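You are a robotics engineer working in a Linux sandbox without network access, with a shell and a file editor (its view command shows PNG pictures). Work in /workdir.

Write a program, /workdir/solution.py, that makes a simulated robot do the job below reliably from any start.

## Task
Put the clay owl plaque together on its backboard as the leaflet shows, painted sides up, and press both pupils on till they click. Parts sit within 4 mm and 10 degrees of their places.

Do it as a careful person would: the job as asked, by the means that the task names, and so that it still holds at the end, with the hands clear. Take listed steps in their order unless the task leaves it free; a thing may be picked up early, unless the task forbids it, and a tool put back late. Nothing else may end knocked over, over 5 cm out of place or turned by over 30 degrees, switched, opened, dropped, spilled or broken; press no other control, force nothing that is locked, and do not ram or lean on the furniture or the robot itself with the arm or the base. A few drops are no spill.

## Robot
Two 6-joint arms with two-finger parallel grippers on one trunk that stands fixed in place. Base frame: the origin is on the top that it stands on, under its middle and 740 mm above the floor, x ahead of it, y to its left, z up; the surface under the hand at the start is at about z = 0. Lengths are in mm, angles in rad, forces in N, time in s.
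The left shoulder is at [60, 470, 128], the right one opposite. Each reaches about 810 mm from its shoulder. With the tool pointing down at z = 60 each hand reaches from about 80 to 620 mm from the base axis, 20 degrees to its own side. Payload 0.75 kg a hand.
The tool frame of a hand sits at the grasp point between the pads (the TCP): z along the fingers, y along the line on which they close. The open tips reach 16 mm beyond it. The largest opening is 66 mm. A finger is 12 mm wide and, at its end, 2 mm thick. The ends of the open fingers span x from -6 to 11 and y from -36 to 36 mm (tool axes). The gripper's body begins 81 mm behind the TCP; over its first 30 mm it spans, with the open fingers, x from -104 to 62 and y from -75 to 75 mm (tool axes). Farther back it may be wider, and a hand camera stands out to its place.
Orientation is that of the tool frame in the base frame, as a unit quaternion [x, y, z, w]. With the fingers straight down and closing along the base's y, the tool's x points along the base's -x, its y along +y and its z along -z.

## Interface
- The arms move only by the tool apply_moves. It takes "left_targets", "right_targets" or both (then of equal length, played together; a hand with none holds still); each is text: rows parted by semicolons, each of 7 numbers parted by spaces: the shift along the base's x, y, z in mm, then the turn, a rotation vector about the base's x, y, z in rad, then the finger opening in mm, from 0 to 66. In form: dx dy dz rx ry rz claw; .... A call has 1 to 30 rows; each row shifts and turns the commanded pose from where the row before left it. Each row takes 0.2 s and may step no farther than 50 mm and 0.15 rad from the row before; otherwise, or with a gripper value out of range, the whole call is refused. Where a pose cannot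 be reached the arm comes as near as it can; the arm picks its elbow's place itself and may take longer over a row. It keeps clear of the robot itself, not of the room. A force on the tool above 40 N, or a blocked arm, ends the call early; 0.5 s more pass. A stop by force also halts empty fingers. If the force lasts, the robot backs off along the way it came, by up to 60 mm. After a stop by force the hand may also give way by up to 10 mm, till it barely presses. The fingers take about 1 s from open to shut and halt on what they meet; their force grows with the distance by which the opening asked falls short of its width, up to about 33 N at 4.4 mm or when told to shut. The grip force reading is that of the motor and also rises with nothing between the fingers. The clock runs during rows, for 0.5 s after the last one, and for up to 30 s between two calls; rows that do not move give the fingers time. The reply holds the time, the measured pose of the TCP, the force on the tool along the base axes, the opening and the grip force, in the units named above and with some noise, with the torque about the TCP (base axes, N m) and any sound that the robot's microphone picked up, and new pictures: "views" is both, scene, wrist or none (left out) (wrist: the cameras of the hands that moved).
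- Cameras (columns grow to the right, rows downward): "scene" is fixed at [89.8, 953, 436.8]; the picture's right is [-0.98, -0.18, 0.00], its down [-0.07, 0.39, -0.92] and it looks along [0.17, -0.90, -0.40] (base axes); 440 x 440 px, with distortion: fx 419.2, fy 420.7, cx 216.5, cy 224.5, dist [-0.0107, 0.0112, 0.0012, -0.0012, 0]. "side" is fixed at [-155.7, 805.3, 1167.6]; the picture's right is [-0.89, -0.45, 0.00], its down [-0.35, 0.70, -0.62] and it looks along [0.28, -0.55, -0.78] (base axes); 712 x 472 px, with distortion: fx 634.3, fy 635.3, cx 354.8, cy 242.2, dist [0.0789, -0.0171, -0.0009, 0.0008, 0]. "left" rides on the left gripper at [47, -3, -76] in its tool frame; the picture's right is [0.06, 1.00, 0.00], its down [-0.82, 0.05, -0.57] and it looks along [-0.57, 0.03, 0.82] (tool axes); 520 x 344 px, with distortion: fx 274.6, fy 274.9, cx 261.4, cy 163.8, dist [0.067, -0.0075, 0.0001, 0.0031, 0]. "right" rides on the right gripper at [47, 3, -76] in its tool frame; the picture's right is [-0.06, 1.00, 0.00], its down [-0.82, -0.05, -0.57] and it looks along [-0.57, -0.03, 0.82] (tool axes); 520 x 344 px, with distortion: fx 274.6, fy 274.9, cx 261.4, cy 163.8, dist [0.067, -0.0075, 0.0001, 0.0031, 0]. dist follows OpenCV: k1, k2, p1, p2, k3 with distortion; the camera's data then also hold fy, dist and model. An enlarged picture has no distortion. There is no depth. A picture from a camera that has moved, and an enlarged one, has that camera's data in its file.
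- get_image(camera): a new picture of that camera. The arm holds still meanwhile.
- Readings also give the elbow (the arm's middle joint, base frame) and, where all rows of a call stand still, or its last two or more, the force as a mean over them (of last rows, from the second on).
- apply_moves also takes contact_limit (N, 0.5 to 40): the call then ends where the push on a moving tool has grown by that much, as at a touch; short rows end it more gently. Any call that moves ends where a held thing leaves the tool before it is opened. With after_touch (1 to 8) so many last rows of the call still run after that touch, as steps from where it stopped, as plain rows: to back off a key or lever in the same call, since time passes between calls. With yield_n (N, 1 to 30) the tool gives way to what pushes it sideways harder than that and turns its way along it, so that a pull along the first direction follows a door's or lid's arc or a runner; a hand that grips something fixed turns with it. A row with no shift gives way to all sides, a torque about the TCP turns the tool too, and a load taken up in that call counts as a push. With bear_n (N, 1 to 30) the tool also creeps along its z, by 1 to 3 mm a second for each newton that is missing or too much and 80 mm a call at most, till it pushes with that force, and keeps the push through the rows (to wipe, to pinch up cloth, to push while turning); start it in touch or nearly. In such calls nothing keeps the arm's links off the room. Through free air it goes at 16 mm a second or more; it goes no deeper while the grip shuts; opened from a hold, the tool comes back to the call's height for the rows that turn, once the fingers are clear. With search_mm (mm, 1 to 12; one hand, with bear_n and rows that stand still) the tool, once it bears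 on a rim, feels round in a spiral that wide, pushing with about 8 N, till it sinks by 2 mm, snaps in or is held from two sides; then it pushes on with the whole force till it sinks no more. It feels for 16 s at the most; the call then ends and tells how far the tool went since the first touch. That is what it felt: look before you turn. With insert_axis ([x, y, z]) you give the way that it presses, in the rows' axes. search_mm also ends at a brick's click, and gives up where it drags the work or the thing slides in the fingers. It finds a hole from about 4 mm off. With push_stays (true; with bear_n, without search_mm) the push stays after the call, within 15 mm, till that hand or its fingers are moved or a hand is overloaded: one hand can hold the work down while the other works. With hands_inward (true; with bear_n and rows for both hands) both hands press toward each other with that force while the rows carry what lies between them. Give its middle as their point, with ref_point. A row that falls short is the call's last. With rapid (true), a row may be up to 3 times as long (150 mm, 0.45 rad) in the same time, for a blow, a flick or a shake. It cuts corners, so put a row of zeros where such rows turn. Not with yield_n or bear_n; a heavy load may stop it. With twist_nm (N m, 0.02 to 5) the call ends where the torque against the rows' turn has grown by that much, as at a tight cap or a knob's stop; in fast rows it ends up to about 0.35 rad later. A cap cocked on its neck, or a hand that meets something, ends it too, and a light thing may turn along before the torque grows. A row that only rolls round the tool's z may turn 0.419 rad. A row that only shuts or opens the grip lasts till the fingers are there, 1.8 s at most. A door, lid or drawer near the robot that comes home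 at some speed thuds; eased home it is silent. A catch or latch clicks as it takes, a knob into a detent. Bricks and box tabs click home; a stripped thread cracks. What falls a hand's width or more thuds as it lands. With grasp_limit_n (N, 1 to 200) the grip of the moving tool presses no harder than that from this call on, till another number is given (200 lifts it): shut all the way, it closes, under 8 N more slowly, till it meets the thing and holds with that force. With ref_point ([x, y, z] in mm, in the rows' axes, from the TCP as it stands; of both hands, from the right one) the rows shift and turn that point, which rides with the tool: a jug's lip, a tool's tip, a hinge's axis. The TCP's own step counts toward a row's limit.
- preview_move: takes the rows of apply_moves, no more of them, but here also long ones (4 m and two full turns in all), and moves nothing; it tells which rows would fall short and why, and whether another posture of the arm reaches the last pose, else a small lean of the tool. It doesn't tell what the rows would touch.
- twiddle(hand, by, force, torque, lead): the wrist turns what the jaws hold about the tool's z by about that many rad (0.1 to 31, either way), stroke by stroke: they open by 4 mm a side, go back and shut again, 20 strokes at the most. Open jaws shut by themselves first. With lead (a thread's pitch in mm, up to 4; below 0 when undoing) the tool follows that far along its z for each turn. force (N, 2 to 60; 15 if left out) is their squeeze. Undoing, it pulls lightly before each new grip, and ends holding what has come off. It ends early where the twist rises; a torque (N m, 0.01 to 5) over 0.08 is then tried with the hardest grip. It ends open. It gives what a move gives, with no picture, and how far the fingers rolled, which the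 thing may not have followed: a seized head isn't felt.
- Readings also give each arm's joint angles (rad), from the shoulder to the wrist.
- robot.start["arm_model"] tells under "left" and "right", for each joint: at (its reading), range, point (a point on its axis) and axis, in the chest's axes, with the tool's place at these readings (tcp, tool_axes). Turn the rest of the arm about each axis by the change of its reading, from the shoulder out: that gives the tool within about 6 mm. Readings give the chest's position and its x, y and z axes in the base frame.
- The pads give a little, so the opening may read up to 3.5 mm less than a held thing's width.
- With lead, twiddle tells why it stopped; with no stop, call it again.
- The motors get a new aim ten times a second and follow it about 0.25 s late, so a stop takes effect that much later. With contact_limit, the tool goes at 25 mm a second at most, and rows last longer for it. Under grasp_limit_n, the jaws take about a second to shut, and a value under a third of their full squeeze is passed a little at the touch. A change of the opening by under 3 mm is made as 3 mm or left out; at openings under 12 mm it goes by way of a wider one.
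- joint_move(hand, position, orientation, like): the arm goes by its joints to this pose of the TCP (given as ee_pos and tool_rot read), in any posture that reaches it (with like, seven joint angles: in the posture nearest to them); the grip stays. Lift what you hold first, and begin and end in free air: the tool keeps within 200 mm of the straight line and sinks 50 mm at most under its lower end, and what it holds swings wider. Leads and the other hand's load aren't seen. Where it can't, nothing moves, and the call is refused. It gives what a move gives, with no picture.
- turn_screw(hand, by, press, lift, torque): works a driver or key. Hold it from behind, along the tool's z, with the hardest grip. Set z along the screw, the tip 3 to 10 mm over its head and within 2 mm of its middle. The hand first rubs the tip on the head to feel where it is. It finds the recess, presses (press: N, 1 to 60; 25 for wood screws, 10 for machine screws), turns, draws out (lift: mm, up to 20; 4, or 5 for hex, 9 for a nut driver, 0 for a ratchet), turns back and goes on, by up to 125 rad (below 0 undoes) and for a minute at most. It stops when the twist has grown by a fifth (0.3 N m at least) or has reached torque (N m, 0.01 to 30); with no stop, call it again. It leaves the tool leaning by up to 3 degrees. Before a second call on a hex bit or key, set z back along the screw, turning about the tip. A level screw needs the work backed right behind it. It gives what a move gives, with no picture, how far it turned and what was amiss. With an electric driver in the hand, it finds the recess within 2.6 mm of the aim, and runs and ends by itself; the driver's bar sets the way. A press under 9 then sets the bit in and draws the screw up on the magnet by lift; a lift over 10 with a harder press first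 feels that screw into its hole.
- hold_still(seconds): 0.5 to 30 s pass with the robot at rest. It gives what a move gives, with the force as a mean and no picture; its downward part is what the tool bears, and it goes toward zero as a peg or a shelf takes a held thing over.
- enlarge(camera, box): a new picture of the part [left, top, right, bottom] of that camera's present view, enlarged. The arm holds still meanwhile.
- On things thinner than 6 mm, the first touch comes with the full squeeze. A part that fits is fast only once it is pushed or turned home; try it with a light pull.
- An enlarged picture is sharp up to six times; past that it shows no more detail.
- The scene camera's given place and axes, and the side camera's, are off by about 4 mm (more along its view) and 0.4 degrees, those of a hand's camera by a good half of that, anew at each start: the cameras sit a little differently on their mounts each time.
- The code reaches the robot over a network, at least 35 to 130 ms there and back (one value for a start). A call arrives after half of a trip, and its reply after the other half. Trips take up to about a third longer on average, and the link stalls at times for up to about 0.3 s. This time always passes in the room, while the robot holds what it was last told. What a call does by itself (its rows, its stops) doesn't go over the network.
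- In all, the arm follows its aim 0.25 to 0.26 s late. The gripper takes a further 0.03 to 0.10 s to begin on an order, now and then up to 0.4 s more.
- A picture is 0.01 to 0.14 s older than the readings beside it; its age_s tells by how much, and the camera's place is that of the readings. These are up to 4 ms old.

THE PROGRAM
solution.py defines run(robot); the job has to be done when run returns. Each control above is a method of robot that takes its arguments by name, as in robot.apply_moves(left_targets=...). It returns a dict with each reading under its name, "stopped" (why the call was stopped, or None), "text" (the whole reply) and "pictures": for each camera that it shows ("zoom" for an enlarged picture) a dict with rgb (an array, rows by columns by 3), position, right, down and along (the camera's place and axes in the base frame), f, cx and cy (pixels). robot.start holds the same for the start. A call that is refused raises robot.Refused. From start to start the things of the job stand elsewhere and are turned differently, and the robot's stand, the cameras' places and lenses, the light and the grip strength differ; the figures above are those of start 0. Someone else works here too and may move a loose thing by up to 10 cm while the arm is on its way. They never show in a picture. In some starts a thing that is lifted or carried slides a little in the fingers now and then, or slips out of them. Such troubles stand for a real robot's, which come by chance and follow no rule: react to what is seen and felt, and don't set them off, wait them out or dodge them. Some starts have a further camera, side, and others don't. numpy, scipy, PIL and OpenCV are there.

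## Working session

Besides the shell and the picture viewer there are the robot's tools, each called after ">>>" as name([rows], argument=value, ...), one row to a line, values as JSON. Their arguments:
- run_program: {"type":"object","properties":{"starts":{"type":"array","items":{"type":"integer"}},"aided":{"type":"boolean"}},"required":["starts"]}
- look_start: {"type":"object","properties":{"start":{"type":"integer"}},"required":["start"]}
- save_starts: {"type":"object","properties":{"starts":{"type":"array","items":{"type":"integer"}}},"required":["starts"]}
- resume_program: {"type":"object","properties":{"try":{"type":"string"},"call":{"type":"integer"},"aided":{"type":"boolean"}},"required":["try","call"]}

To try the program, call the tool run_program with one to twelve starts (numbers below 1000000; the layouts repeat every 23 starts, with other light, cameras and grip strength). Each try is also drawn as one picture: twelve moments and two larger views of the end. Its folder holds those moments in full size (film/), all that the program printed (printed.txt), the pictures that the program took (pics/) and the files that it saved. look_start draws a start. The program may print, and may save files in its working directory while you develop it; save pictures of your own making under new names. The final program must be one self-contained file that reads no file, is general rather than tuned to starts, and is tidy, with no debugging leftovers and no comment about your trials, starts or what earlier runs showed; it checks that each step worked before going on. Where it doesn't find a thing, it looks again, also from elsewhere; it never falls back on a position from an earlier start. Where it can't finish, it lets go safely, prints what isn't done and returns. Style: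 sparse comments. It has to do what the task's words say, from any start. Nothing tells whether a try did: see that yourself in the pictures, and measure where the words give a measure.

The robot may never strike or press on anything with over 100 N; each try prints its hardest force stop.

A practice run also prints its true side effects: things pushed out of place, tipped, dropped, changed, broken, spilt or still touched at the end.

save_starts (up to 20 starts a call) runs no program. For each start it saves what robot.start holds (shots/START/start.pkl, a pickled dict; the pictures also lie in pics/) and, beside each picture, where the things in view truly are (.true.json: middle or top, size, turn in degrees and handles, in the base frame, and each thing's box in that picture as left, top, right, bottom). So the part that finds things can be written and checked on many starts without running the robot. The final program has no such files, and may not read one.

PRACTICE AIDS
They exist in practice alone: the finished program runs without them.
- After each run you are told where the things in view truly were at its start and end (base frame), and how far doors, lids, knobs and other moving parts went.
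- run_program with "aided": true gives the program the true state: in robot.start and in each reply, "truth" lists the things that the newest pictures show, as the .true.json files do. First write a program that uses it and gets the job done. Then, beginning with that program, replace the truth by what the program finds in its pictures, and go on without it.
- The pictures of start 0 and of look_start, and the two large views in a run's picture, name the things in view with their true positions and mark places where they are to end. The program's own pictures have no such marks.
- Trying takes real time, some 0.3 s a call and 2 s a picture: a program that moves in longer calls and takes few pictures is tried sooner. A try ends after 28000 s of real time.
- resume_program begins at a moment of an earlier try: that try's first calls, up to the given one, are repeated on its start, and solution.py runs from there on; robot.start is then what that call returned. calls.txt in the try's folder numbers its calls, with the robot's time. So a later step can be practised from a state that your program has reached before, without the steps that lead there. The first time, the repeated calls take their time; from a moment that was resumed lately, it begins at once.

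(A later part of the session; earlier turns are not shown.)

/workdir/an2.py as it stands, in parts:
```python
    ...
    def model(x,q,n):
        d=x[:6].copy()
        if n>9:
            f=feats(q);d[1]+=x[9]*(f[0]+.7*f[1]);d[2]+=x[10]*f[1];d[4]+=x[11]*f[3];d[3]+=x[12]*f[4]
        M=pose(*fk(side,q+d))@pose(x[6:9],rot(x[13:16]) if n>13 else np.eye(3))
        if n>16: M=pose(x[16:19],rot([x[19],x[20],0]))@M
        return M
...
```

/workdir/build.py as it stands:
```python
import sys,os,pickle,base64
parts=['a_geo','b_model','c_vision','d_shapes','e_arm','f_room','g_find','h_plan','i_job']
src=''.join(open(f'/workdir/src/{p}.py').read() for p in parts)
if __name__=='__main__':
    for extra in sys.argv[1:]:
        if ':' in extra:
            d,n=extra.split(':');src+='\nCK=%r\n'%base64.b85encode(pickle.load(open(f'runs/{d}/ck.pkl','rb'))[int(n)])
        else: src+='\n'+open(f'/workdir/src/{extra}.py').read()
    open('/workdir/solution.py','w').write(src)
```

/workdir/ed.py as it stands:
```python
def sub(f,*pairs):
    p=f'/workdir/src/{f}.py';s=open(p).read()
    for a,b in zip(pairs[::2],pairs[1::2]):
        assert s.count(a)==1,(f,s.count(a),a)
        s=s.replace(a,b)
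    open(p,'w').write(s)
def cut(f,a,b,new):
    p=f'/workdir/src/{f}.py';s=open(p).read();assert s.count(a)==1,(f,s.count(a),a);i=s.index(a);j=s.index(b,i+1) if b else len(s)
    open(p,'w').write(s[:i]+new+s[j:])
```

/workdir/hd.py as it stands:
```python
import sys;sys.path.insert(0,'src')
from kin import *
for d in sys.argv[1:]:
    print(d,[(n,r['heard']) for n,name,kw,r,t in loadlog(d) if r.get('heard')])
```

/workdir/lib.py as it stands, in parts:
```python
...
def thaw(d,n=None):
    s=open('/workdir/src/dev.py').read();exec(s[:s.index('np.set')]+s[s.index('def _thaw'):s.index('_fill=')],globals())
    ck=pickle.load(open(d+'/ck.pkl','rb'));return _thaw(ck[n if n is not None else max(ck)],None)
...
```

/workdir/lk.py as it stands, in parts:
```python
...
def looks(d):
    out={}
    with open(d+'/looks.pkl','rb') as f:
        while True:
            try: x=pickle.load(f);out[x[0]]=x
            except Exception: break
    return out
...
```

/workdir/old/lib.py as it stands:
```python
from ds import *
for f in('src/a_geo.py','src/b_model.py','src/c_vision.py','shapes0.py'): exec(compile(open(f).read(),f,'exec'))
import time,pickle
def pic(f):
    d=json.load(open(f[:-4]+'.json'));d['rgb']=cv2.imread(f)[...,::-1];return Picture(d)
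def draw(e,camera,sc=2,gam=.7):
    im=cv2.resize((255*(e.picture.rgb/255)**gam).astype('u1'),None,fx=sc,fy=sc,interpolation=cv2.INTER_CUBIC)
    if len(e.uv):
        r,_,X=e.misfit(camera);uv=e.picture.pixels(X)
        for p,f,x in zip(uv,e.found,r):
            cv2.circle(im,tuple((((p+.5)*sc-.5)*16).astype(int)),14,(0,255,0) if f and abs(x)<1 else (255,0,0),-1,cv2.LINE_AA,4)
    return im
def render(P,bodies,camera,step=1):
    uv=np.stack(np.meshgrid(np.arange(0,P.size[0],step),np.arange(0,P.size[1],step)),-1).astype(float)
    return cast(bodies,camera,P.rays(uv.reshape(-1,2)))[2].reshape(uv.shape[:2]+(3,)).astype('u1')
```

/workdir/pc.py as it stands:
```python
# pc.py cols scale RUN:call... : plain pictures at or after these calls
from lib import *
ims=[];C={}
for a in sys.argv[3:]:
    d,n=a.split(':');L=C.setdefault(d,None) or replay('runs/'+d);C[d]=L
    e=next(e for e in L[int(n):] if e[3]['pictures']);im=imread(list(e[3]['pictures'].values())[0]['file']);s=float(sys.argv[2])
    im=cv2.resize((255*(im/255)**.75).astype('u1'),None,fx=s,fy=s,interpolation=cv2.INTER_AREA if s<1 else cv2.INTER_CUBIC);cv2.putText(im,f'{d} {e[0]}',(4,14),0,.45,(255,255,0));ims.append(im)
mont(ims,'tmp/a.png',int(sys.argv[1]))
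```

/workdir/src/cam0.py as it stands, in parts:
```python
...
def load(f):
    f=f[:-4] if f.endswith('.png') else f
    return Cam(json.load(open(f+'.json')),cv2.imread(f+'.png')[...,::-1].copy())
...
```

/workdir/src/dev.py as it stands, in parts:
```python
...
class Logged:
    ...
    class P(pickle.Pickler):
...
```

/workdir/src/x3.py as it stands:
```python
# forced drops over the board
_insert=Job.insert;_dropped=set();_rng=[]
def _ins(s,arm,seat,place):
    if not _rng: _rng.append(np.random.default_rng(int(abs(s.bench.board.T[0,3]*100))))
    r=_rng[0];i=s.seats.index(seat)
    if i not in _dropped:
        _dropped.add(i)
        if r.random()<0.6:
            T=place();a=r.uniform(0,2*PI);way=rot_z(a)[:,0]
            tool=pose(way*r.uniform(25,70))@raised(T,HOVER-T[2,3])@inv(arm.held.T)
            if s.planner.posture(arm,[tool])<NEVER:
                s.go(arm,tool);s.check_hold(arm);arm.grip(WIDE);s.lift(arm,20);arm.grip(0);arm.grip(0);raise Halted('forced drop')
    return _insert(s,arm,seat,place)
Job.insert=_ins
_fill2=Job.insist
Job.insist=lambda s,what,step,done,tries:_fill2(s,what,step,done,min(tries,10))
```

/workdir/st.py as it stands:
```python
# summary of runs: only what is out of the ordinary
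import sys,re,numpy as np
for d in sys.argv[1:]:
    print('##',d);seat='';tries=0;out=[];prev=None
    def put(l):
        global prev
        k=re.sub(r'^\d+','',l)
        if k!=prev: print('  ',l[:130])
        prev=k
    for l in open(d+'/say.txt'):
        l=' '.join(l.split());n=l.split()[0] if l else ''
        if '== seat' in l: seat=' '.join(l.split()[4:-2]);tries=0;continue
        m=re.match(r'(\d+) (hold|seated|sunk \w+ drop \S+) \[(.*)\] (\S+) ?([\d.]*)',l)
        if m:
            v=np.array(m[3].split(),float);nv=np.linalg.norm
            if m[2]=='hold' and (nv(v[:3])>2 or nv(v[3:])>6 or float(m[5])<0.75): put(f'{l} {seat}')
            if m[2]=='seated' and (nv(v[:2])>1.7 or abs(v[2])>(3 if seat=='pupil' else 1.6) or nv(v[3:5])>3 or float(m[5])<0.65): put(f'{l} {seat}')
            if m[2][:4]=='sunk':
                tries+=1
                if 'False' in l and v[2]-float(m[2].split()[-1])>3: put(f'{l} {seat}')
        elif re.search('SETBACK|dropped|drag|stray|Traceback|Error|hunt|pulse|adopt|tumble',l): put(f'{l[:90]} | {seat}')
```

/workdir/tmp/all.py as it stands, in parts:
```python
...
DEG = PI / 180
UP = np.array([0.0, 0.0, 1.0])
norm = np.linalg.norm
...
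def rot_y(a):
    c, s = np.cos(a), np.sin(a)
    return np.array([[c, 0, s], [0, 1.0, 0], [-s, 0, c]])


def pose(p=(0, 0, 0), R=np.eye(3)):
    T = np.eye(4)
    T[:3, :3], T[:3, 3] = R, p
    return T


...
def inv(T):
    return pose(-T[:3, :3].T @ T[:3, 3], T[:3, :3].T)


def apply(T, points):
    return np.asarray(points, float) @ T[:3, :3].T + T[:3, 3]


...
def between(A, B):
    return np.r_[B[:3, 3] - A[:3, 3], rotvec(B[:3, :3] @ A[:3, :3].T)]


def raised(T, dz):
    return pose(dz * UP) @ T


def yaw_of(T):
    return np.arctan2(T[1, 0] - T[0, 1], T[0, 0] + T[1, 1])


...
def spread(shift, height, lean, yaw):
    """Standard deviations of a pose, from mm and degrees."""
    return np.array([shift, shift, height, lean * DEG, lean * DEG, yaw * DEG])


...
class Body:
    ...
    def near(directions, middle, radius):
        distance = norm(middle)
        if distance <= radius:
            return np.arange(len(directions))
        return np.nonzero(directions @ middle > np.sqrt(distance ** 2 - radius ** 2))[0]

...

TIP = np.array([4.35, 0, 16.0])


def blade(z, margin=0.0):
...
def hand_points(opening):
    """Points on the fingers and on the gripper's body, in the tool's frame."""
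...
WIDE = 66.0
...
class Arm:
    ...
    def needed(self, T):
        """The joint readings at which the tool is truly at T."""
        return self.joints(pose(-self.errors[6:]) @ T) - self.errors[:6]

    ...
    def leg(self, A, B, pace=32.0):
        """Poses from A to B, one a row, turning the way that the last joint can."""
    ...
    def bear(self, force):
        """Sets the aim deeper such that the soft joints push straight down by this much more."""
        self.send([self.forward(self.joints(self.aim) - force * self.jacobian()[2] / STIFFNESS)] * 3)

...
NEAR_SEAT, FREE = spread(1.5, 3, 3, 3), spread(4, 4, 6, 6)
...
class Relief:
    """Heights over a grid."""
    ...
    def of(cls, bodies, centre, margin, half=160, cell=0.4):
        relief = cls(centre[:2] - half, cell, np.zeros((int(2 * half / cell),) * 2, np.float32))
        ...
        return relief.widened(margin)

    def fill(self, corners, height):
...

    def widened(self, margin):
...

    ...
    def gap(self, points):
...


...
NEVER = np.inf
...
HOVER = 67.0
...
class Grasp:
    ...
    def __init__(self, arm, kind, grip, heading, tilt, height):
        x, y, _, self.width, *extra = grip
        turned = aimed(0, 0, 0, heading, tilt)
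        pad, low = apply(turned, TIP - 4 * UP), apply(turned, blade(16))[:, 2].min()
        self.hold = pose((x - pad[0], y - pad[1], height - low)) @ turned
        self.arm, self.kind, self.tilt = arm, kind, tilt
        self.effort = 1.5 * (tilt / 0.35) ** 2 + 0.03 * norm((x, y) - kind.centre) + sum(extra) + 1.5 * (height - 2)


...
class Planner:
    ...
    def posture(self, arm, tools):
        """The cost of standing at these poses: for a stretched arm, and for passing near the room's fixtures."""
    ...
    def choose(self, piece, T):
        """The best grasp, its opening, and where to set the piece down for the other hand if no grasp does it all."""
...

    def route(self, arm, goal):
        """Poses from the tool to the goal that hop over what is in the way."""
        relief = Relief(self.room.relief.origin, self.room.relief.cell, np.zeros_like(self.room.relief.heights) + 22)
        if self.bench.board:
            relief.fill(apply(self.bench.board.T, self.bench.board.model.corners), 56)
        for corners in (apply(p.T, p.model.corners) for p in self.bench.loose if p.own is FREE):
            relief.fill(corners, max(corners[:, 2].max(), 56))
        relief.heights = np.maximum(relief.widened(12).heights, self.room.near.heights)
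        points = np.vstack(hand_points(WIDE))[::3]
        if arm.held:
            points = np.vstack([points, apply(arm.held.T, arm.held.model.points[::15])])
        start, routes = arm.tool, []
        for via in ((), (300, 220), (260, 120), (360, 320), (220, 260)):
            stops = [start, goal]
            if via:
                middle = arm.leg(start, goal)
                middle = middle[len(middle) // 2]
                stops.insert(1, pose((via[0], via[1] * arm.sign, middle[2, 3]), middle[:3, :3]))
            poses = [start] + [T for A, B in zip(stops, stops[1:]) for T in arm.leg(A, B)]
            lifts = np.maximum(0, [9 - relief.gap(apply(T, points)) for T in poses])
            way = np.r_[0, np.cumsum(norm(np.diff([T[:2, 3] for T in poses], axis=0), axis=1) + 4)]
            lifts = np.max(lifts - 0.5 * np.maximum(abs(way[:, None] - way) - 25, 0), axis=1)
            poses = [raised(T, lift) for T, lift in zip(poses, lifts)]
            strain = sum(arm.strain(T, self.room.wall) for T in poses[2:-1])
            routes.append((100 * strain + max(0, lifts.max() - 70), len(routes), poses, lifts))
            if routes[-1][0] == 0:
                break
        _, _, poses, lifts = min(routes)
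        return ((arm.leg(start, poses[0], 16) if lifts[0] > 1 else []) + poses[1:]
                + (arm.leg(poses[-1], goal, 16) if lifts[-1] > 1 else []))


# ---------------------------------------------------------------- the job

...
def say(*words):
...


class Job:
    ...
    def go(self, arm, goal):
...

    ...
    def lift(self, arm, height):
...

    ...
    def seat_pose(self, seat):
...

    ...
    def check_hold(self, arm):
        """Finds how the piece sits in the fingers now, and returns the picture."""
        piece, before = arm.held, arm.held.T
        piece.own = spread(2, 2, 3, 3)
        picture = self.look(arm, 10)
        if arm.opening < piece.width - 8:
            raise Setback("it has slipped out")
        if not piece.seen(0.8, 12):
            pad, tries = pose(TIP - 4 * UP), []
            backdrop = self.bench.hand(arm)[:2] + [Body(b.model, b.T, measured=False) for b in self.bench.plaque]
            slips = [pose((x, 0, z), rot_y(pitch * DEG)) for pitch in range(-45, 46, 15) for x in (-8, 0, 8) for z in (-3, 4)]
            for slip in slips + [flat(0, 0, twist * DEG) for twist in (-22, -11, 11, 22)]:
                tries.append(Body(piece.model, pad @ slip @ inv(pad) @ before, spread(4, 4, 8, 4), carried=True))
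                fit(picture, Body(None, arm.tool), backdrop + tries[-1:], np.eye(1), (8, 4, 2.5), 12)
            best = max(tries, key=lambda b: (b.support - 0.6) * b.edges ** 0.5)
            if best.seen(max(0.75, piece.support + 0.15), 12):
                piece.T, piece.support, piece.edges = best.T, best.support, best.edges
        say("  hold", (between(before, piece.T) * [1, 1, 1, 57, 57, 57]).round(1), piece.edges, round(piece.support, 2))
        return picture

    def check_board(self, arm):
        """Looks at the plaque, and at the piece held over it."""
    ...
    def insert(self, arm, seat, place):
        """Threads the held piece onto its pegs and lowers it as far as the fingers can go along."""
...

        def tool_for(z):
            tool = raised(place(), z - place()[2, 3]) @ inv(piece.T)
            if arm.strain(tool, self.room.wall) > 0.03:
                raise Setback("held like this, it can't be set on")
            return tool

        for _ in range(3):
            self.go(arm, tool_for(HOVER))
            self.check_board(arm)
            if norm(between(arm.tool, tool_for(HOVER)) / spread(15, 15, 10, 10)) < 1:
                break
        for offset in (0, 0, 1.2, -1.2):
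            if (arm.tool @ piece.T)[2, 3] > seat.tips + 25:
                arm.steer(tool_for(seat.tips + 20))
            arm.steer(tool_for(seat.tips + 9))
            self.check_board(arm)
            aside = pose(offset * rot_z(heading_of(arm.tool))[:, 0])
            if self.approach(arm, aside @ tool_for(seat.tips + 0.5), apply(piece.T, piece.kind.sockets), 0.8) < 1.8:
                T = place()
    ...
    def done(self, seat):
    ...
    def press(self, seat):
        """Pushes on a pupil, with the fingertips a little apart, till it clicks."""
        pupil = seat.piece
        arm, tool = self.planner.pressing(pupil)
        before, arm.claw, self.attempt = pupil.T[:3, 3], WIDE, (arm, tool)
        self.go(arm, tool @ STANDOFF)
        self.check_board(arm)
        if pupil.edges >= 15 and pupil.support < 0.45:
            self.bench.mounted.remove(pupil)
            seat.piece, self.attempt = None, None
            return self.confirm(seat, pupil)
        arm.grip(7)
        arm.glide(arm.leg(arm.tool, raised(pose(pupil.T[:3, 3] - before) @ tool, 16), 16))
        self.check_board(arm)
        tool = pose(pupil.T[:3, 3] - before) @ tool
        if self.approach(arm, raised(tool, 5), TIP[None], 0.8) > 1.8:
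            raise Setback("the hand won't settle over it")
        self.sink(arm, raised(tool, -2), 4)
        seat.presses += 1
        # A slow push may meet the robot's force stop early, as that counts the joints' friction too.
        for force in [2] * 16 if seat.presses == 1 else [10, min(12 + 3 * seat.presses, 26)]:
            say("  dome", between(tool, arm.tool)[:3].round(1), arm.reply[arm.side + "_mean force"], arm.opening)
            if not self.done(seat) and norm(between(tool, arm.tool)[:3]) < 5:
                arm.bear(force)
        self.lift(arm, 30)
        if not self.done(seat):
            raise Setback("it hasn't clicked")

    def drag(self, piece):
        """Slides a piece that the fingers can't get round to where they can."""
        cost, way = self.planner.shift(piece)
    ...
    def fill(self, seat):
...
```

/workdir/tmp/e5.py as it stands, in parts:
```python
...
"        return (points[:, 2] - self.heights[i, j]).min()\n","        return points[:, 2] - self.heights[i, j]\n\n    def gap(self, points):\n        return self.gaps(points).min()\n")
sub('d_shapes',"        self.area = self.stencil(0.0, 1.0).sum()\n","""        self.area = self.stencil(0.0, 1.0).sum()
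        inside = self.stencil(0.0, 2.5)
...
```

```bash
cd /workdir && python3 st.py runs/023_start{3,9,10,11,23,25} | awk 'length>0' | cut -c1-135 | awk '{k=$0; sub(/^ *[0-9]+ /,"",k); if(c[k]++<2) print}' | head -70; python3 hd.py runs/023_start*; cp solution.py old/sol_023.py
```

```text
## runs/023_start3
   321 sunk False drop 0.0 [ 0.8 0.9 7.4 0.2 -0.4 -0.5] 12.31 foot
   341 SETBACK it lies otherwise than planned for | foot
   371 seated [ 0.6 0.4 0.3 -0.2 -0.6 -0. ] 105 0.6 foot
   394 sunk False drop 2.7 [ 0.8 -0. 25.7 0.1 0.1 -0.2] 11.45 face
   606 SETBACK held like this, it can't be set on | eye ring
   715 SETBACK stopped in row 3 (left hand): the force on the tool passed its limit at 40 N ( | pupil
   734 SETBACK it hasn't clicked | pupil
   749 SETBACK stopped in row 3 (left hand): the force on the tool passed its limit at 51 N ( | pupil
   797 SETBACK it hasn't clicked | pupil
   812 SETBACK stopped in row 3 (left hand): the force on the tool passed its limit at 40 N ( | pupil
## runs/023_start9
   331 SETBACK it lies otherwise than planned for | foot
   403 sunk False drop 2.4 [ 0.9 0.5 24.3 0.4 -0.4 -0. ] 11.37 face
   414 sunk False drop 2.0 [ 0.3 0.1 12.8 0.3 0.1 -0.1] 5.9 face
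   476 sunk False drop 0.0 [ 0.6 1. 8.2 -0. -0.1 0. ] 14.54 short right wing
   557 seated [-0.1 -0.1 -0.1 0.6 -0.6 -0.2] 63 0.63 beak
   583 sunk False drop 0.0 [ 0.3 -1.3 14.6 -0.6 0.1 0.4] 10.58 eye ring
## runs/023_start10
   145 SETBACK it isn't where it was | branch
   212 sunk False drop 7.4 [ 1.1 -0.6 36.2 -0.4 -0.4 -0.2] 10.87 head
## runs/023_start11
   224 drag medium right wing 3.8573251637235773 [ 48.46654316 -25.99988835 0. ] 0.2486672814 | medium right wing
   501 hold [ 0.1 0.4 -0.1 0.2 1.5 -9.1] 57 0.98 beak
   513 seated [ 0.1 -0.2 0.2 0.2 0.1 -0.7] 67 0.55 beak
## runs/023_start23
   50 hold [ -0.4 0.1 -9.3 0.1 -31. -0.3] 168 0.95 long left wing
   106 drag long breast piece 1.7762833333333332 [ 8.24347966 18.22210315 0. ] 0.0 0.0 | long breast piece
   118 hunt long breast piece [274. 171.] | long breast piece
   121 drag long breast piece 5.776283333333333 [-79.60638736 -7.92610189 0. ] 0.0 0.0 | long breast piece
   132 hunt long breast piece [190. 154.] | long breast piece
   180 SETBACK stopped in row 8 (left hand): the held thing left the tool; the commanded pose | branch
   181 dropped branch [325. 253. 63.] | branch
   183 hunt branch [334. 256.] | branch
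   186 stray? (array([346., 330.]), 0, 2, 86, 0.94, 0.0) | branch
   186 seated [ 68.5 302.4 -13.7 1. 2.2 -5.8] 86 0.94 branch
   384 seated [ 0.6 0. 0.7 0.2 -0.1 -0.3] 97 0.64 foot
   551 hold [-5.8 0.1 0.7 -0.6 -0.9 0.4] 105 0.96 short right wing
   599 SETBACK it lies otherwise than planned for | beak
   626 hold [ -7.2 0.2 2.1 0.3 -28.5 0.4] 35 0.97 beak
   696 sunk False drop 2.8 [ 0.3 0.5 16.1 -0. -0.1 0. ] 12.7 eye ring
   705 sunk False drop 3.0 [ 0.2 0.4 16.4 0.3 -0.3 0.2] 13.7 eye ring
   782 SETBACK stopped in row 2 (left hand): the force on the tool passed its limit at 40 N ( | pupil
   813 sunk False drop 0.0 [ 1. 2.4 6.4 0.2 -0.3 0.2] 7.9 pupil
## runs/023_start25
   344 seated [-0. -1.8 0.2 0.7 0.1 0. ] 118 0.78 foot
   601 SETBACK it has moved | pupil
runs/023_start10 [(666, 'snap'), (711, 'snap')]
runs/023_start11 [(620, 'snap'), (668, 'snap')]
runs/023_start23 [(782, 'snap'), (845, 'snap')]
runs/023_start25 [(648, 'snap'), (698, 'snap')]
runs/023_start3 [(749, 'snap'), (812, 'snap')]
runs/023_start9 [(684, 'snap'), (730, 'snap')]
```

View /workdir/runs/023_start23/film.png

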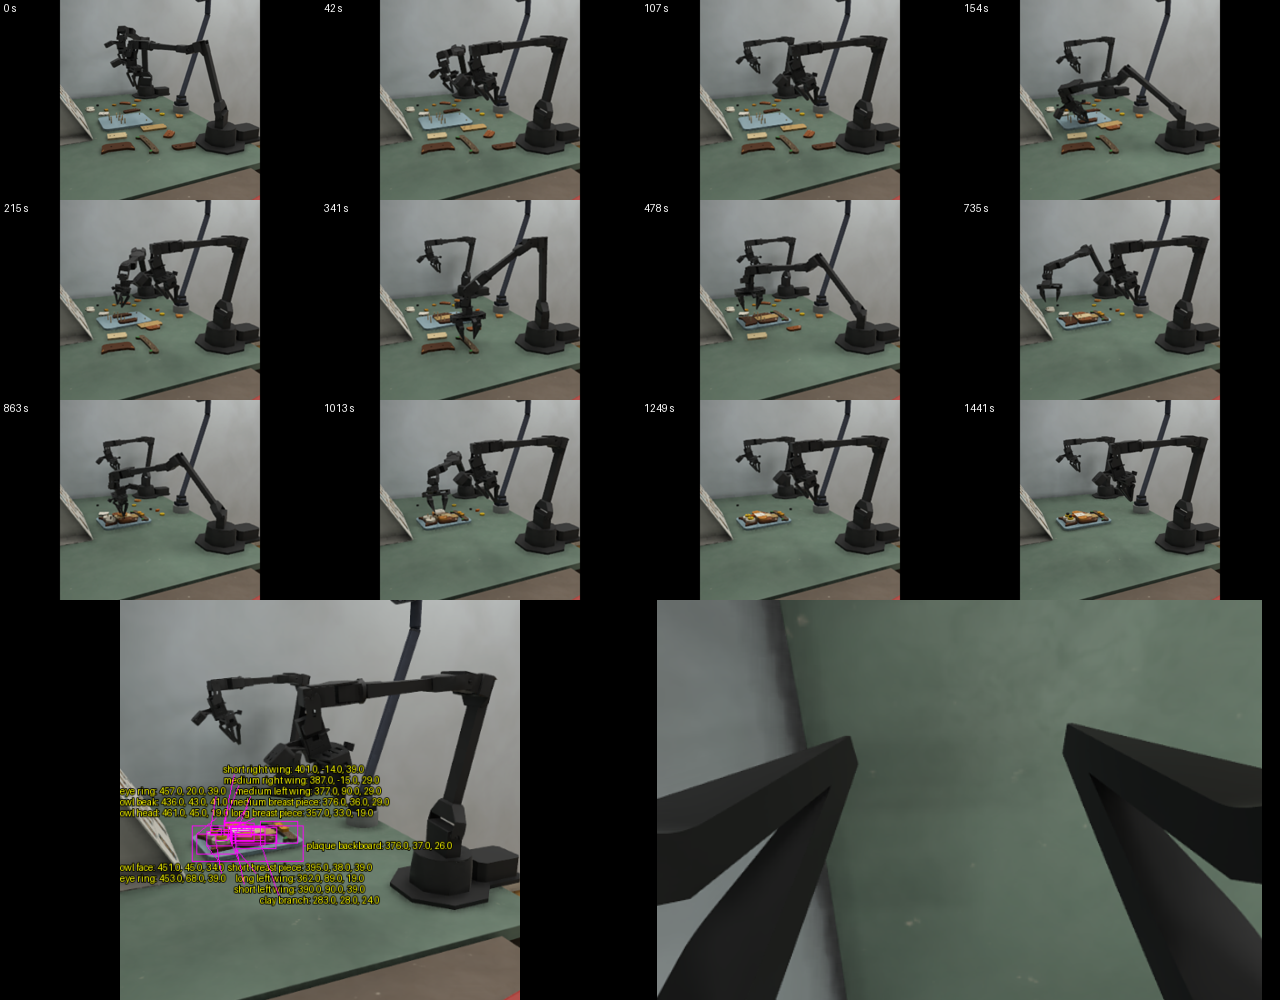

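```bash
cd /workdir && cat > bm.py <<'E'
# board movements over a run
from lk import *
for d in sys.argv[1:]:
    K=looks(d);prev=None;print(d)
    for n,k in K.items():
        b=k[5][0];v=np.r_[b[1][:2,3],yaw_of(b[1])/DEG]
        if prev is None or norm(v-prev)>2.5: print('  ',n,v.round(1),b[4],round(b[5],2));prev=v
E
python3 bm.py runs/023_start23; sed -n '/^9[0-9] /,/^14[0-9] /p' runs/023_start23/say.txt | cut -c1-150 | head -40
```

```text
runs/023_start23
   20 [374.1  53.2 -89.8] 0 0.0
   52 [377.8  38.2 -84.3] 137 0.98
90   look r []
90   hold [ 0.  -0.  -0.   0.1 -0.   0. ] 196 0.98
92   approach 2 0.3 -1.7
99   sunk True drop 0.0 [-0.1 -0.5  0.5 -0.   0.4  0.3] 5.26
100   look r []
100   hold [ 0.1  0.  -0.2  0.   0.1  0. ] 176 0.99
104   look r []
104   seated [-0.3 -0.5  1.4  0.6 -0.7  0.3] 180 0.96
104 == seat 2 long breast piece t 215.3
106   look r []
106   found long breast piece [266. 153.] 0.72 1.0
106 drag long breast piece 1.7762833333333332 [ 8.24347966 18.22210315  0.        ] 0.0 0.0
109   lost sight of medium left wing 0
109   look l [('long left', 123, 0.76)]
114   approach 3 0.1 0.9
118   look l []
118   hunt long breast piece [274. 171.]
121   look l []
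121   found medium left wing [264. 209.] 0.96 1.3
121   found long breast piece [270. 161.] 0.79 1.16
121 drag long breast piece 5.776283333333333 [-79.60638736  -7.92610189   0.        ] 0.0 0.0
123   look l [('long left', 119, 0.76)]
128   approach 3 0.8 0.1
132   look l []
132   hunt long breast piece [190. 154.]
135   look l []
135   found long breast piece [196. 152.] 1.0 1.4
135 long breast piece 3.1 left tilt 0 open 66.0 
138   look l []
138   found short left wing [57. 84.] 0.98 1.25
140   look l []
```

```bash
cd /workdir && sed -n '/== seat 0/,/^6[0-9] /p' runs/023_start23/say.txt | cut -c1-150; python3 pc.py 3 1.0 023_start23:36 023_start23:47 023_start23:50 023_start23:52 023_start23:109 023_start23:121; python3 tr.py runs/023_start23 44 53 | cut -c1-200
```

```text
34 == seat 0 long left wing t 103.3
34 long left wing 0.3 left tilt 0 open 60.0 
37   look l []
39   look l []
42   approach 3 0.3 1.1
46   gripped 38.5 of 40 miss [-0.5 -0.2 -0.2]
48   look l []
48   hold [-0.2  0.1 -0.2  0.1 -1.  -0.1] 168 0.99
50   look l [('backboard', 0, 0.13), ('long left', 168, 0.1)]
50   hold [ -0.4   0.1  -9.3   0.1 -31.   -0.3] 168 0.95
52   lost sight of long breast piece 0
52   look l []
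52   hold [-0.1 -0.   0.  -0.  -0.  -0. ] 178 0.99
54   look l []
54   hold [ 0.  -0.  -0.   0.1 -0.   0.1] 178 1.0
57   approach 3 0.4 0.8
65   sunk True drop 0.0 [-0.1 -0.3  0.6 -0.2  0.1  0.1] 6.47
44 l 3   dcmd [ -0.1   0.2  -4.0] d [  0.0   0.0  -3.4] z 22.6 lag [ -0.4  -0.9  -1.9] F [  1.5  -0.1   7.5] 59.9 
45 l 3   dcmd [ -0.2  -0.1  -4.0] d [  0.0   0.0  -4.6] z 18.0 lag [ -0.6  -1.0  -1.2] F [  2.2  -0.1   7.6] 59.9 
46 l 2   dcmd [  0.0   0.0   0.0] d [ -0.4   0.1  -0.4] z 17.6 lag [ -0.2  -1.1  -0.8] F [  0.6  -0.1   9.6] 38.5 
47 l 6   dcmd [  2.7   0.2  25.8] d [ -2.0   1.6  20.1] z 37.7 lag [  4.5  -2.5   4.8] F [  1.0  -0.7 -12.6] 38.5 
48 l 1 P dcmd [  0.0   0.0   0.0] d [  0.1   0.0   0.3] z 38.0 lag [  4.4  -2.5   4.5] F [  1.9   0.7 -12.1] 38.5 
49 l 22   dcmd [141.7 -343.0  39.7] d [144.5 -339.9  37.1] z 75.1 lag [  1.6  -5.5   7.1] F [-11.9  15.3  -2.9] 38.5 
50 l 1 P dcmd [  0.0   0.0   0.0] d [  0.0  -0.2   0.1] z 75.2 lag [  1.6  -5.3   7.0] F [-12.1  14.8  -3.1] 38.5 
51 l 18   dcmd [  3.7 -13.8  -0.7] d [  4.8 -17.9   3.4] z 78.6 lag [  0.5  -1.2   3.0] F [  5.0  -5.0   5.2] 38.5 
52 l 1 P dcmd [  0.0   0.0   0.0] d [  0.0   0.1  -0.2] z 78.4 lag [  0.5  -1.3   3.2] F [  4.2  -4.0   5.2] 38.5 
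53 l 4   dcmd [  1.9   1.5 -10.9] d [  0.7   1.5 -12.2] z 66.2 lag [  1.7  -1.3   4.4] F [  5.7  -5.6   4.9] 38.5 
```

View /workdir/tmp/a.png

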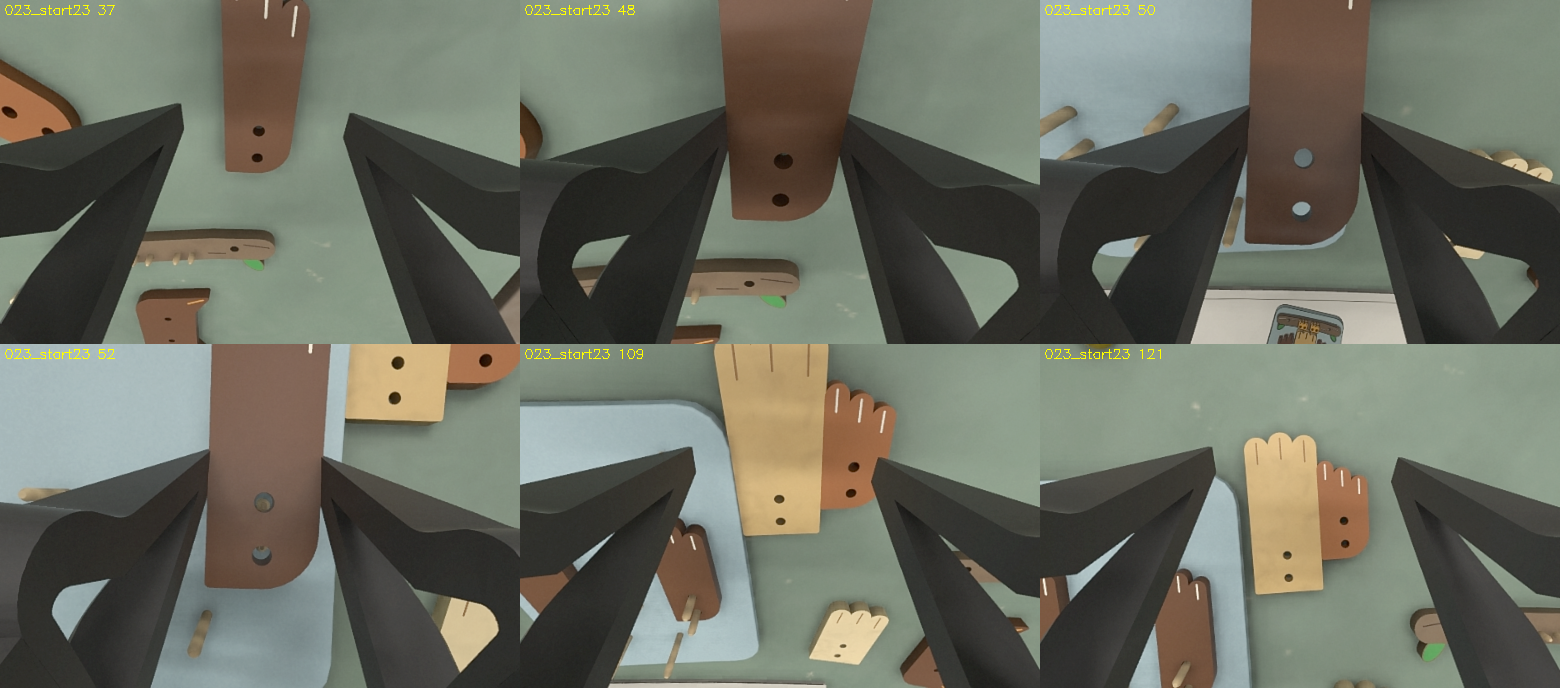

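```bash
cd /workdir && awk '$1>=690' runs/023_start3/say.txt | grep -E 'dome|SETB|seat|appr' | cut -c1-130; awk '$1>=765 && $1<790' runs/023_start23/say.txt | grep -E 'dome|SETB|seat|appr' | cut -c1-130; python3 tr.py runs/023_start3 746 751 | cut -c1-140; awk '$1>=585 && $1<=612' runs/023_start3/say.txt | cut -c1-140
```

```text
692   seated [-0.2  0.5  1.8  0.2  0.  -0. ] 69 1.0
703   approach 5 0.8 -4.3
707   dome [1.1 0.1 0.4] [15.38, -16.84, 5.68] 7.0
708   dome [1.  0.3 0.4] [6.07, -6.37, 3.94] 7.0
709   dome [0.8 0.7 0.1] [11.96, -12.89, 8.69] 7.0
710   dome [-0.2  1.4 -0.6] [14.04, -15.17, 14.24] 7.0
711   dome [-0.4  1.7 -0.7] [7.04, -7.64, 15.11] 7.1
712   dome [-0.4  1.8 -0.7] [7.99, -8.27, 19.33] 7.1
713   dome [-0.4  1.8 -0.7] [1.8, -1.32, 20.39] 7.1
714   dome [-0.1  1.8 -1. ] [5.99, -6.1, 26.32] 7.1
715   SETBACK stopped in row 3 (left hand): the force on the tool passed its limit at 40 N (the readings are from after the stop);
732   approach 8 0.4 0.4
733   dome [ 0.3 -0.1  5. ] [19.02, -19.56, 1.03] 7.7
733   dome [ 0.3 -0.1  5. ] [19.02, -19.56, 1.03] 7.7
734   SETBACK it hasn't clicked
745   approach 3 1.2 -1.3
747   dome [ 1.  -1.   1.3] [17.97, -20.72, 2.82] 7.1
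748   dome [ 0.2  0.5 -0. ] [13.79, -16.61, 17.82] 7.5
749   SETBACK stopped in row 3 (left hand): the force on the tool passed its limit at 51 N (the readings are from after the stop);
752 == seat 18 pupil t 1253.9
760   approach 2 1.1 1.0
773   approach 3 0.9 -2.9
786   seated [-0.5 -0.2  2.1  0.2 -0.1  0. ] 55 1.0
795   approach 2 0.6 1.5
796   dome [ 1.3 -1.8  5.1] [4.13, -3.28, 5.32] 6.5
796   dome [ 1.3 -1.8  5.1] [4.13, -3.28, 5.32] 6.5
796   dome [ 1.3 -1.8  5.1] [4.13, -3.28, 5.32] 6.5
796   dome [ 1.3 -1.8  5.1] [4.13, -3.28, 5.32] 6.5
796   dome [ 1.3 -1.8  5.1] [4.13, -3.28, 5.32] 6.5
796   dome [ 1.3 -1.8  5.1] [4.13, -3.28, 5.32] 6.5
796   dome [ 1.3 -1.8  5.1] [4.13, -3.28, 5.32] 6.5
796   dome [ 1.3 -1.8  5.1] [4.13, -3.28, 5.32] 6.5
796   dome [ 1.3 -1.8  5.1] [4.13, -3.28, 5.32] 6.5
796   dome [ 1.3 -1.8  5.1] [4.13, -3.28, 5.32] 6.5
796   dome [ 1.3 -1.8  5.1] [4.13, -3.28, 5.32] 6.5
796   dome [ 1.3 -1.8  5.1] [4.13, -3.28, 5.32] 6.5
796   dome [ 1.3 -1.8  5.1] [4.13, -3.28, 5.32] 6.5
796   dome [ 1.3 -1.8  5.1] [4.13, -3.28, 5.32] 6.5
796   dome [ 1.3 -1.8  5.1] [4.13, -3.28, 5.32] 6.5
796   dome [ 1.3 -1.8  5.1] [4.13, -3.28, 5.32] 6.5
797   SETBACK it hasn't clicked
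807   approach 2 1.1 -2.0
811   dome [1.3 0.3 0.5] [-7.09, 6.82, 7.86] 7.1
812   SETBACK stopped in row 3 (left hand): the force on the tool passed its limit at 40 N (the readings are from after the stop);
769   approach 3 0.7 1.4
773   dome [ 1.  -0.6  0.1] [17.86, -17.69, 3.91] 8.1
774   dome [ 0.9 -0.5  0.1] [11.58, -11.89, 4.75] 7.8
775   dome [ 0.1  0.5 -0.6] [6.21, -5.77, 5.26] 8.1
776   dome [ 0.2  0.9 -0.8] [9.13, -8.54, 9.62] 8.1
777   dome [ 0.   0.9 -1. ] [6.74, -6.29, 12.29] 8.1
778   dome [ 0.   1.  -1.1] [5.35, -5.07, 16.61] 8.1
779   dome [-0.1  0.7 -1.2] [14.54, -13.69, 23.79] 8.1
780   dome [-0.2  0.7 -1.3] [12.67, -11.61, 26.86] 8.1
781   dome [-0.3  0.8 -1.2] [6.8, -6.39, 28.35] 8.1
782   SETBACK stopped in row 2 (left hand): the force on the tool passed its limit at 40 N (the readings are from after the stop);
785 == seat 18 pupil t 1338.2
746 l 3   dcmd [ -0.5  -0.2  -4.0] d [ -0.3   0.0  -2.3] z 70.7 lag [  0.6  -3.2  29.0] F [ 19.8 -22.8   1.2] 7.1 
747 l 3   dcmd [  0.1   0.3  -3.4] d [  0.1  -0.7  -0.1] z 70.6 lag [  0.7  -2.2  25.8] F [ 18.0 -20.7   2.8] 7.1 
748 l 3   dcmd [ -7.1   7.8 -42.9] d [ -0.8   1.5  -1.3] z 69.3 lag [ -5.6   4.1 -15.9] F [ 13.8 -16.6  17.8] 7.5 
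749 l 4   dcmd [  4.8  -4.3  14.4] d [ -0.8  -0.2  -1.5] z 67.8 lag [  0.0   0.0   0.0] F [  3.8  -4.4   6.5] 7.7 stopped in row 3 (left han
750 l 1   dcmd [  0.0   0.0   0.0] d [ -0.1  -0.1   0.2] z 68.0 lag [  0.1   0.1  -0.2] F [ -2.4   1.6   0.2] 7.5 
751 l 2   dcmd [  0.0   0.0   0.0] d [  0.2   0.4   1.7] z 69.7 lag [ -0.1  -0.3  -1.9] F [-10.7  12.5  -3.1] 13.4 
588   sunk True drop 0.0 [ 0.8 -0.1  1.   0.4 -0.2  0.3] 12.4
589   look r [('long left', 19, 0.53), ('long righ', 17, 0.24)]
589   hold [-0.1 -0.   0.2 -0.1  0.2  0.5] 71 0.97
593   look r [('long left', 65, 0.55), ('long righ', 17, 0.32), ('long brea', 12, 0.34), ('head', 197, 0.73), ('medium ri', 34, 0.35), ('med
593   seated [-0.6 -0.2  0.6 -0.7 -0.9 -0. ] 83 1.0
593 == seat 16 eye ring t 1010.4
593 eye ring 10.1 right tilt -30 open 50.0 
595   look r []
597   look r []
600   approach 3 0.6 -0.8
604   gripped 28.2 of 29.8 miss [0.2 0.5 0.3]
606   look r []
606   hold [-0.3  0.  -0.2 -0.5  1.1 -0.1] 79 0.96
606   SETBACK held like this, it can't be set on
608   SETBACK held like this, it can't be set on
612   look r []
612   hold [ 0.1  0.1 -0.1 -0.6  0.4 -0.2] 79 0.99
```

```bash
cd /workdir && cat > tmp/e1.py <<'E'
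from ed import *
cut('h_plan','    def route(self, arm, goal):',None,'''    def headroom(self, arm, poses):
        """How far to raise each pose so that the held piece would pass over everything even if it tipped."""
        if not arm.held:
            return np.zeros(len(poses))
        relief = Relief.of(self.bench.plaque + self.bench.loose, poses[0][:3, 3], 16, 900, 4.0)
        relief.heights = np.maximum(relief.heights, 10)
        sole = apply(inv(PADS) @ arm.held.T, arm.held.kind.sole[::5])
        points = apply(PADS, np.vstack([sole @ rot_y(tip * DEG) for tip in (-32, 32)]))
        return np.maximum(0, [4 - relief.gap(apply(T, points)) for T in poses])

    def above(self, arm, T):
        """The pose from which to come down to T with a piece, as far as the arm reaches."""
        poses = [raised(T, share * self.headroom(arm, [T])[0]) for share in (1, 0.5)]
        return next((P for P in poses if not arm.strain(P, self.room.wall)), T)

    def route(self, arm, goal):
        """Poses from the tool to the goal that hop over what is in the way."""
        relief = Relief(self.room.relief.origin, self.room.relief.cell, np.zeros_like(self.room.relief.heights) + 22)
        if self.bench.board:
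            relief.fill(apply(self.bench.board.T, self.bench.board.model.corners), 56)
        for corners in (apply(p.T, p.model.corners) for p in self.bench.loose if p.own is FREE):
            relief.fill(corners, max(corners[:, 2].max(), 56))
        relief.heights = np.maximum(relief.widened(12).heights, self.room.near.heights)
        points = np.vstack(hand_points(WIDE))[::3]
        if arm.held:
            points = np.vstack([points, apply(arm.held.T, arm.held.model.points[::15])])
        start, routes = arm.tool, []
        for via, share in itertools.product(((), (300, 220), (260, 120), (360, 320), (220, 260)), (1, 0.5, 0)):
            stops = [start, goal]
            if via:
                middle = arm.leg(start, goal)
                middle = middle[len(middle) // 2]
                stops.insert(1, pose((via[0], via[1] * arm.sign, middle[2, 3]), middle[:3, :3]))
            poses = [start] + [T for A, B in zip(stops, stops[1:]) for T in arm.leg(A, B)]
            least = np.maximum(0, [9 - relief.gap(apply(T, points)) for T in poses])
            lifts = np.maximum(least, share * self.headroom(arm, poses))
            way = np.r_[0, np.cumsum(norm(np.diff([T[:2, 3] for T in poses], axis=0), axis=1) + 4)]
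            lifts = np.max(lifts - 0.5 * np.maximum(abs(way[:, None] - way) - 25, 0), axis=1)
            poses = [raised(T, lift) for T, lift in zip(poses, lifts)]
            strain = sum(arm.strain(T, self.room.wall) for T in poses[2:-1])
            routes.append((100 * strain + max(0, least.max() - 70), len(routes), poses, lifts))
            if routes[-1][0] == 0:
                break
        _, _, poses, lifts = min(routes)
        return ((arm.leg(start, poses[0], 16) if lifts[0] > 1 else []) + poses[1:]
                + (arm.leg(poses[-1], goal, 16) if lifts[-1] > 1 else []))
''')
sub('d_shapes','TIP = np.array([4.35, 0, 16.0])\n','TIP = np.array([4.35, 0, 16.0])\nPADS = pose(TIP - 4 * UP)\n')
sub('h_plan','pad, low = apply(turned, TIP - 4 * UP), ','pad, low = (turned @ PADS)[:3, 3], ')
sub('i_job','''            pad, tries = pose(TIP - 4 * UP), []
''','''            tries = []
''','pad @ slip @ inv(pad)','PADS @ slip @ inv(PADS)',
'''            self.go(arm, tool_for(HOVER))
            self.check_board(arm)
            if norm(between(arm.tool, tool_for(HOVER)) / spread(15, 15, 10, 10)) < 1:
''','''            self.go(arm, self.planner.above(arm, tool_for(HOVER)))
            self.check_board(arm)
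            if norm(between(arm.tool, tool_for(HOVER)) / spread(15, 200, 10, 10)) < 1:
''')
cut('i_job','        seat.presses += 1','        self.lift(arm, 30)','''        seat.presses += 1
        for _ in range(24):
            miss = between(tool, arm.tool)
            say("  dome", miss[:3].round(1), arm.reply[arm.side + "_mean force"], arm.opening)
            if self.done(seat) or norm(miss[:2]) > 4.5 or miss[2] < -5:
                break
            # A slow push may meet the force stop too early, as that counts the joints' friction too.
            if seat.presses > 1 and miss[2] < 2 and arm.push > 12:
                arm.bear(min(10 + 4 * seat.presses, 26))
                break
            arm.bear(2)
''')
E
PYTHONPATH=. python3 tmp/e1.py && cat > t14.py <<'E'
from lk import *
d='runs/023_start23';K=looks(d);ck=pickle.load(open(d+'/ck.pkl','rb'))
for n in sorted(ck)[::2]:
    J=thaw(d,n);seat=next(s for s in J.seats if not s.piece);ps=[p for p in J.bench.loose if p.kind is seat.kind]
    if not ps: continue
    T=J.seat_pose(seat);pl=J.planner.choose(ps[0],T);a=pl.grasp.arm;p=ps[0]
    a.q=a.needed(raised(p.T@pl.grasp.hold,22));J.bench.loose.remove(p);p.T=inv(pl.grasp.hold);a.held=p
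    t=time.time();g=J.planner.above(a,raised(T,HOVER-T[2,3])@pl.grasp.hold);r=J.planner.route(a,g)
    print(seat.kind.name,round(time.time()-t,2),[int((P@p.T)[2,3]) for P in r][::2],int((g@p.T)[2,3]))
E
python3 t14.py
```

```text
long left wing 0.01 [26, 50, 74, 80, 68, 46, 46, 54, 65, 71, 69, 68] 68
head 0.01 [26, 46, 58, 63, 63, 64, 89, 102, 102, 100, 98] 98
medium right wing 0.01 [25, 36, 39, 36, 44, 64, 65, 66] 67
foot 0.01 [24, 31, 33, 33, 33, 37, 42, 62, 67, 67, 67, 67, 67] 67
face 0.15 [25, 35, 36, 38, 40, 41, 43, 45, 47, 48, 49, 53, 65, 66, 73, 78, 76, 67] 67
short right wing 0.12 [24, 31, 33, 35, 35, 40, 44, 46, 49, 53, 57, 64, 65, 67] 67
beak 0.04 [24, 31, 32, 31, 57, 65, 65, 65, 44, 46, 47, 60, 65, 66, 66, 66, 67] 67
eye ring 0.12 [24, 31, 34, 39, 40, 46, 48, 51, 54, 58, 65, 65, 65, 67] 67
pupil 0.13 [24, 30, 32, 30, 35, 40, 45, 46, 49, 52, 58, 64, 64, 65, 67] 67
```

```bash
cd /workdir && cat > tmp/e1.py <<'E'
from ed import *
cut('h_plan','    def above(self','    def route','''    def highest(self, arm, T, lift):
        """The pose T raised by as much of lift as the arm reaches."""
        return next((raised(T, z) for z in np.arange(lift, 0, -4) if not arm.strain(raised(T, z), self.room.wall)), T)

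''')
cut('h_plan','        for via, share in',None,'''        for via in ((), (300, 220), (260, 120), (360, 320), (220, 260)):
            stops = [start, goal]
            if via:
                middle = arm.leg(start, goal)
                middle = middle[len(middle) // 2]
                stops.insert(1, pose((via[0], via[1] * arm.sign, middle[2, 3]), middle[:3, :3]))
            poses = [start] + [T for A, B in zip(stops, stops[1:]) for T in arm.leg(A, B)]
            way = np.r_[0, np.cumsum(norm(np.diff([T[:2, 3] for T in poses], axis=0), axis=1) + 4)]
            ramps = 0.5 * np.maximum(abs(way[:, None] - way) - 25, 0)
            lifts = np.max(np.maximum(0, [9 - relief.gap(apply(T, points)) for T in poses]) - ramps, axis=1)
            extras = np.max(self.headroom(arm, poses) - ramps, axis=1) - lifts
            poses = [self.highest(arm, raised(T, lift), extra) for T, lift, extra in zip(poses, lifts, extras)]
            strain = sum(arm.strain(T, self.room.wall) for T in poses[2:-1])
            routes.append((100 * strain + max(0, lifts.max() - 70), len(routes), poses))
            if routes[-1][0] == 0:
                break
        poses = min(routes)[2]
        up = arm.leg(start, poses[0], 16) if poses[0][2, 3] > start[2, 3] + 1 else []
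        down = arm.leg(poses[-1], goal, 16) if poses[-1][2, 3] > goal[2, 3] + 1 else []
        return up + poses[1:] + down
''')
sub('i_job','''            self.go(arm, self.planner.above(arm, tool_for(HOVER)))
''','''            self.go(arm, self.planner.highest(arm, tool_for(HOVER), *self.planner.headroom(arm, [tool_for(HOVER)])))
''')
E
PYTHONPATH=. python3 tmp/e1.py && sed -i 's/g=J.planner.above(a,raised(T,HOVER-T\[2,3\])@pl.grasp.hold)/g=raised(T,HOVER-T[2,3])@pl.grasp.hold;g=J.planner.highest(a,g,*J.planner.headroom(a,[g]))/; s/sorted(ck)\[::2\]/sorted(ck)[:12]/' t14.py && python3 t14.py; cat src/x3.py | head -3
```

```text
long left wing 0.01 [26, 50, 74, 80, 68, 46, 46, 54, 65, 71, 69, 68] 68
long right wing 0.01 [26, 46, 59, 68, 70, 74, 71, 68] 68
branch 0.01 [26, 47, 60, 64, 60, 65, 74, 74, 78, 76, 75] 75
head 0.01 [26, 46, 58, 63, 63, 64, 89, 102, 102, 100, 98] 98
medium left wing 0.01 [25, 36, 52, 67, 69, 67] 67
medium right wing 0.01 [25, 36, 39, 36, 44, 64, 65, 66] 67
medium breast piece 0.01 [25, 37, 42, 65, 72, 76, 67] 67
foot 0.01 [24, 31, 33, 33, 33, 37, 42, 62, 67, 67, 67, 67, 67] 67
foot 0.01 [24, 31, 33, 33, 33, 37, 42, 52, 63, 67, 67, 67, 67] 67
face 0.07 [26, 44, 49, 49, 49, 49, 49, 49, 49, 49, 49, 51, 58, 66, 82, 65, 67] 67
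short left wing 0.01 [24, 31, 33, 34, 65, 65, 65, 67] 67
# forced drops over the board
_insert=Job.insert;_dropped=set();_rng=[]
def _ins(s,arm,seat,place):
```

```bash
cd /workdir && python3 - <<'E'
s=open('src/x3.py').read()
s=s.replace("            if s.planner.posture(arm,[tool])<NEVER:","            tool=s.planner.highest(arm,tool,*s.planner.headroom(arm,[tool]))\n            if s.planner.posture(arm,[tool])<NEVER:")
s=s.replace("min(tries,10)","min(tries,14)")
open('src/x3.py','w').write(s)
E
python3 build.py dev x3
```

```text
(no output)
```

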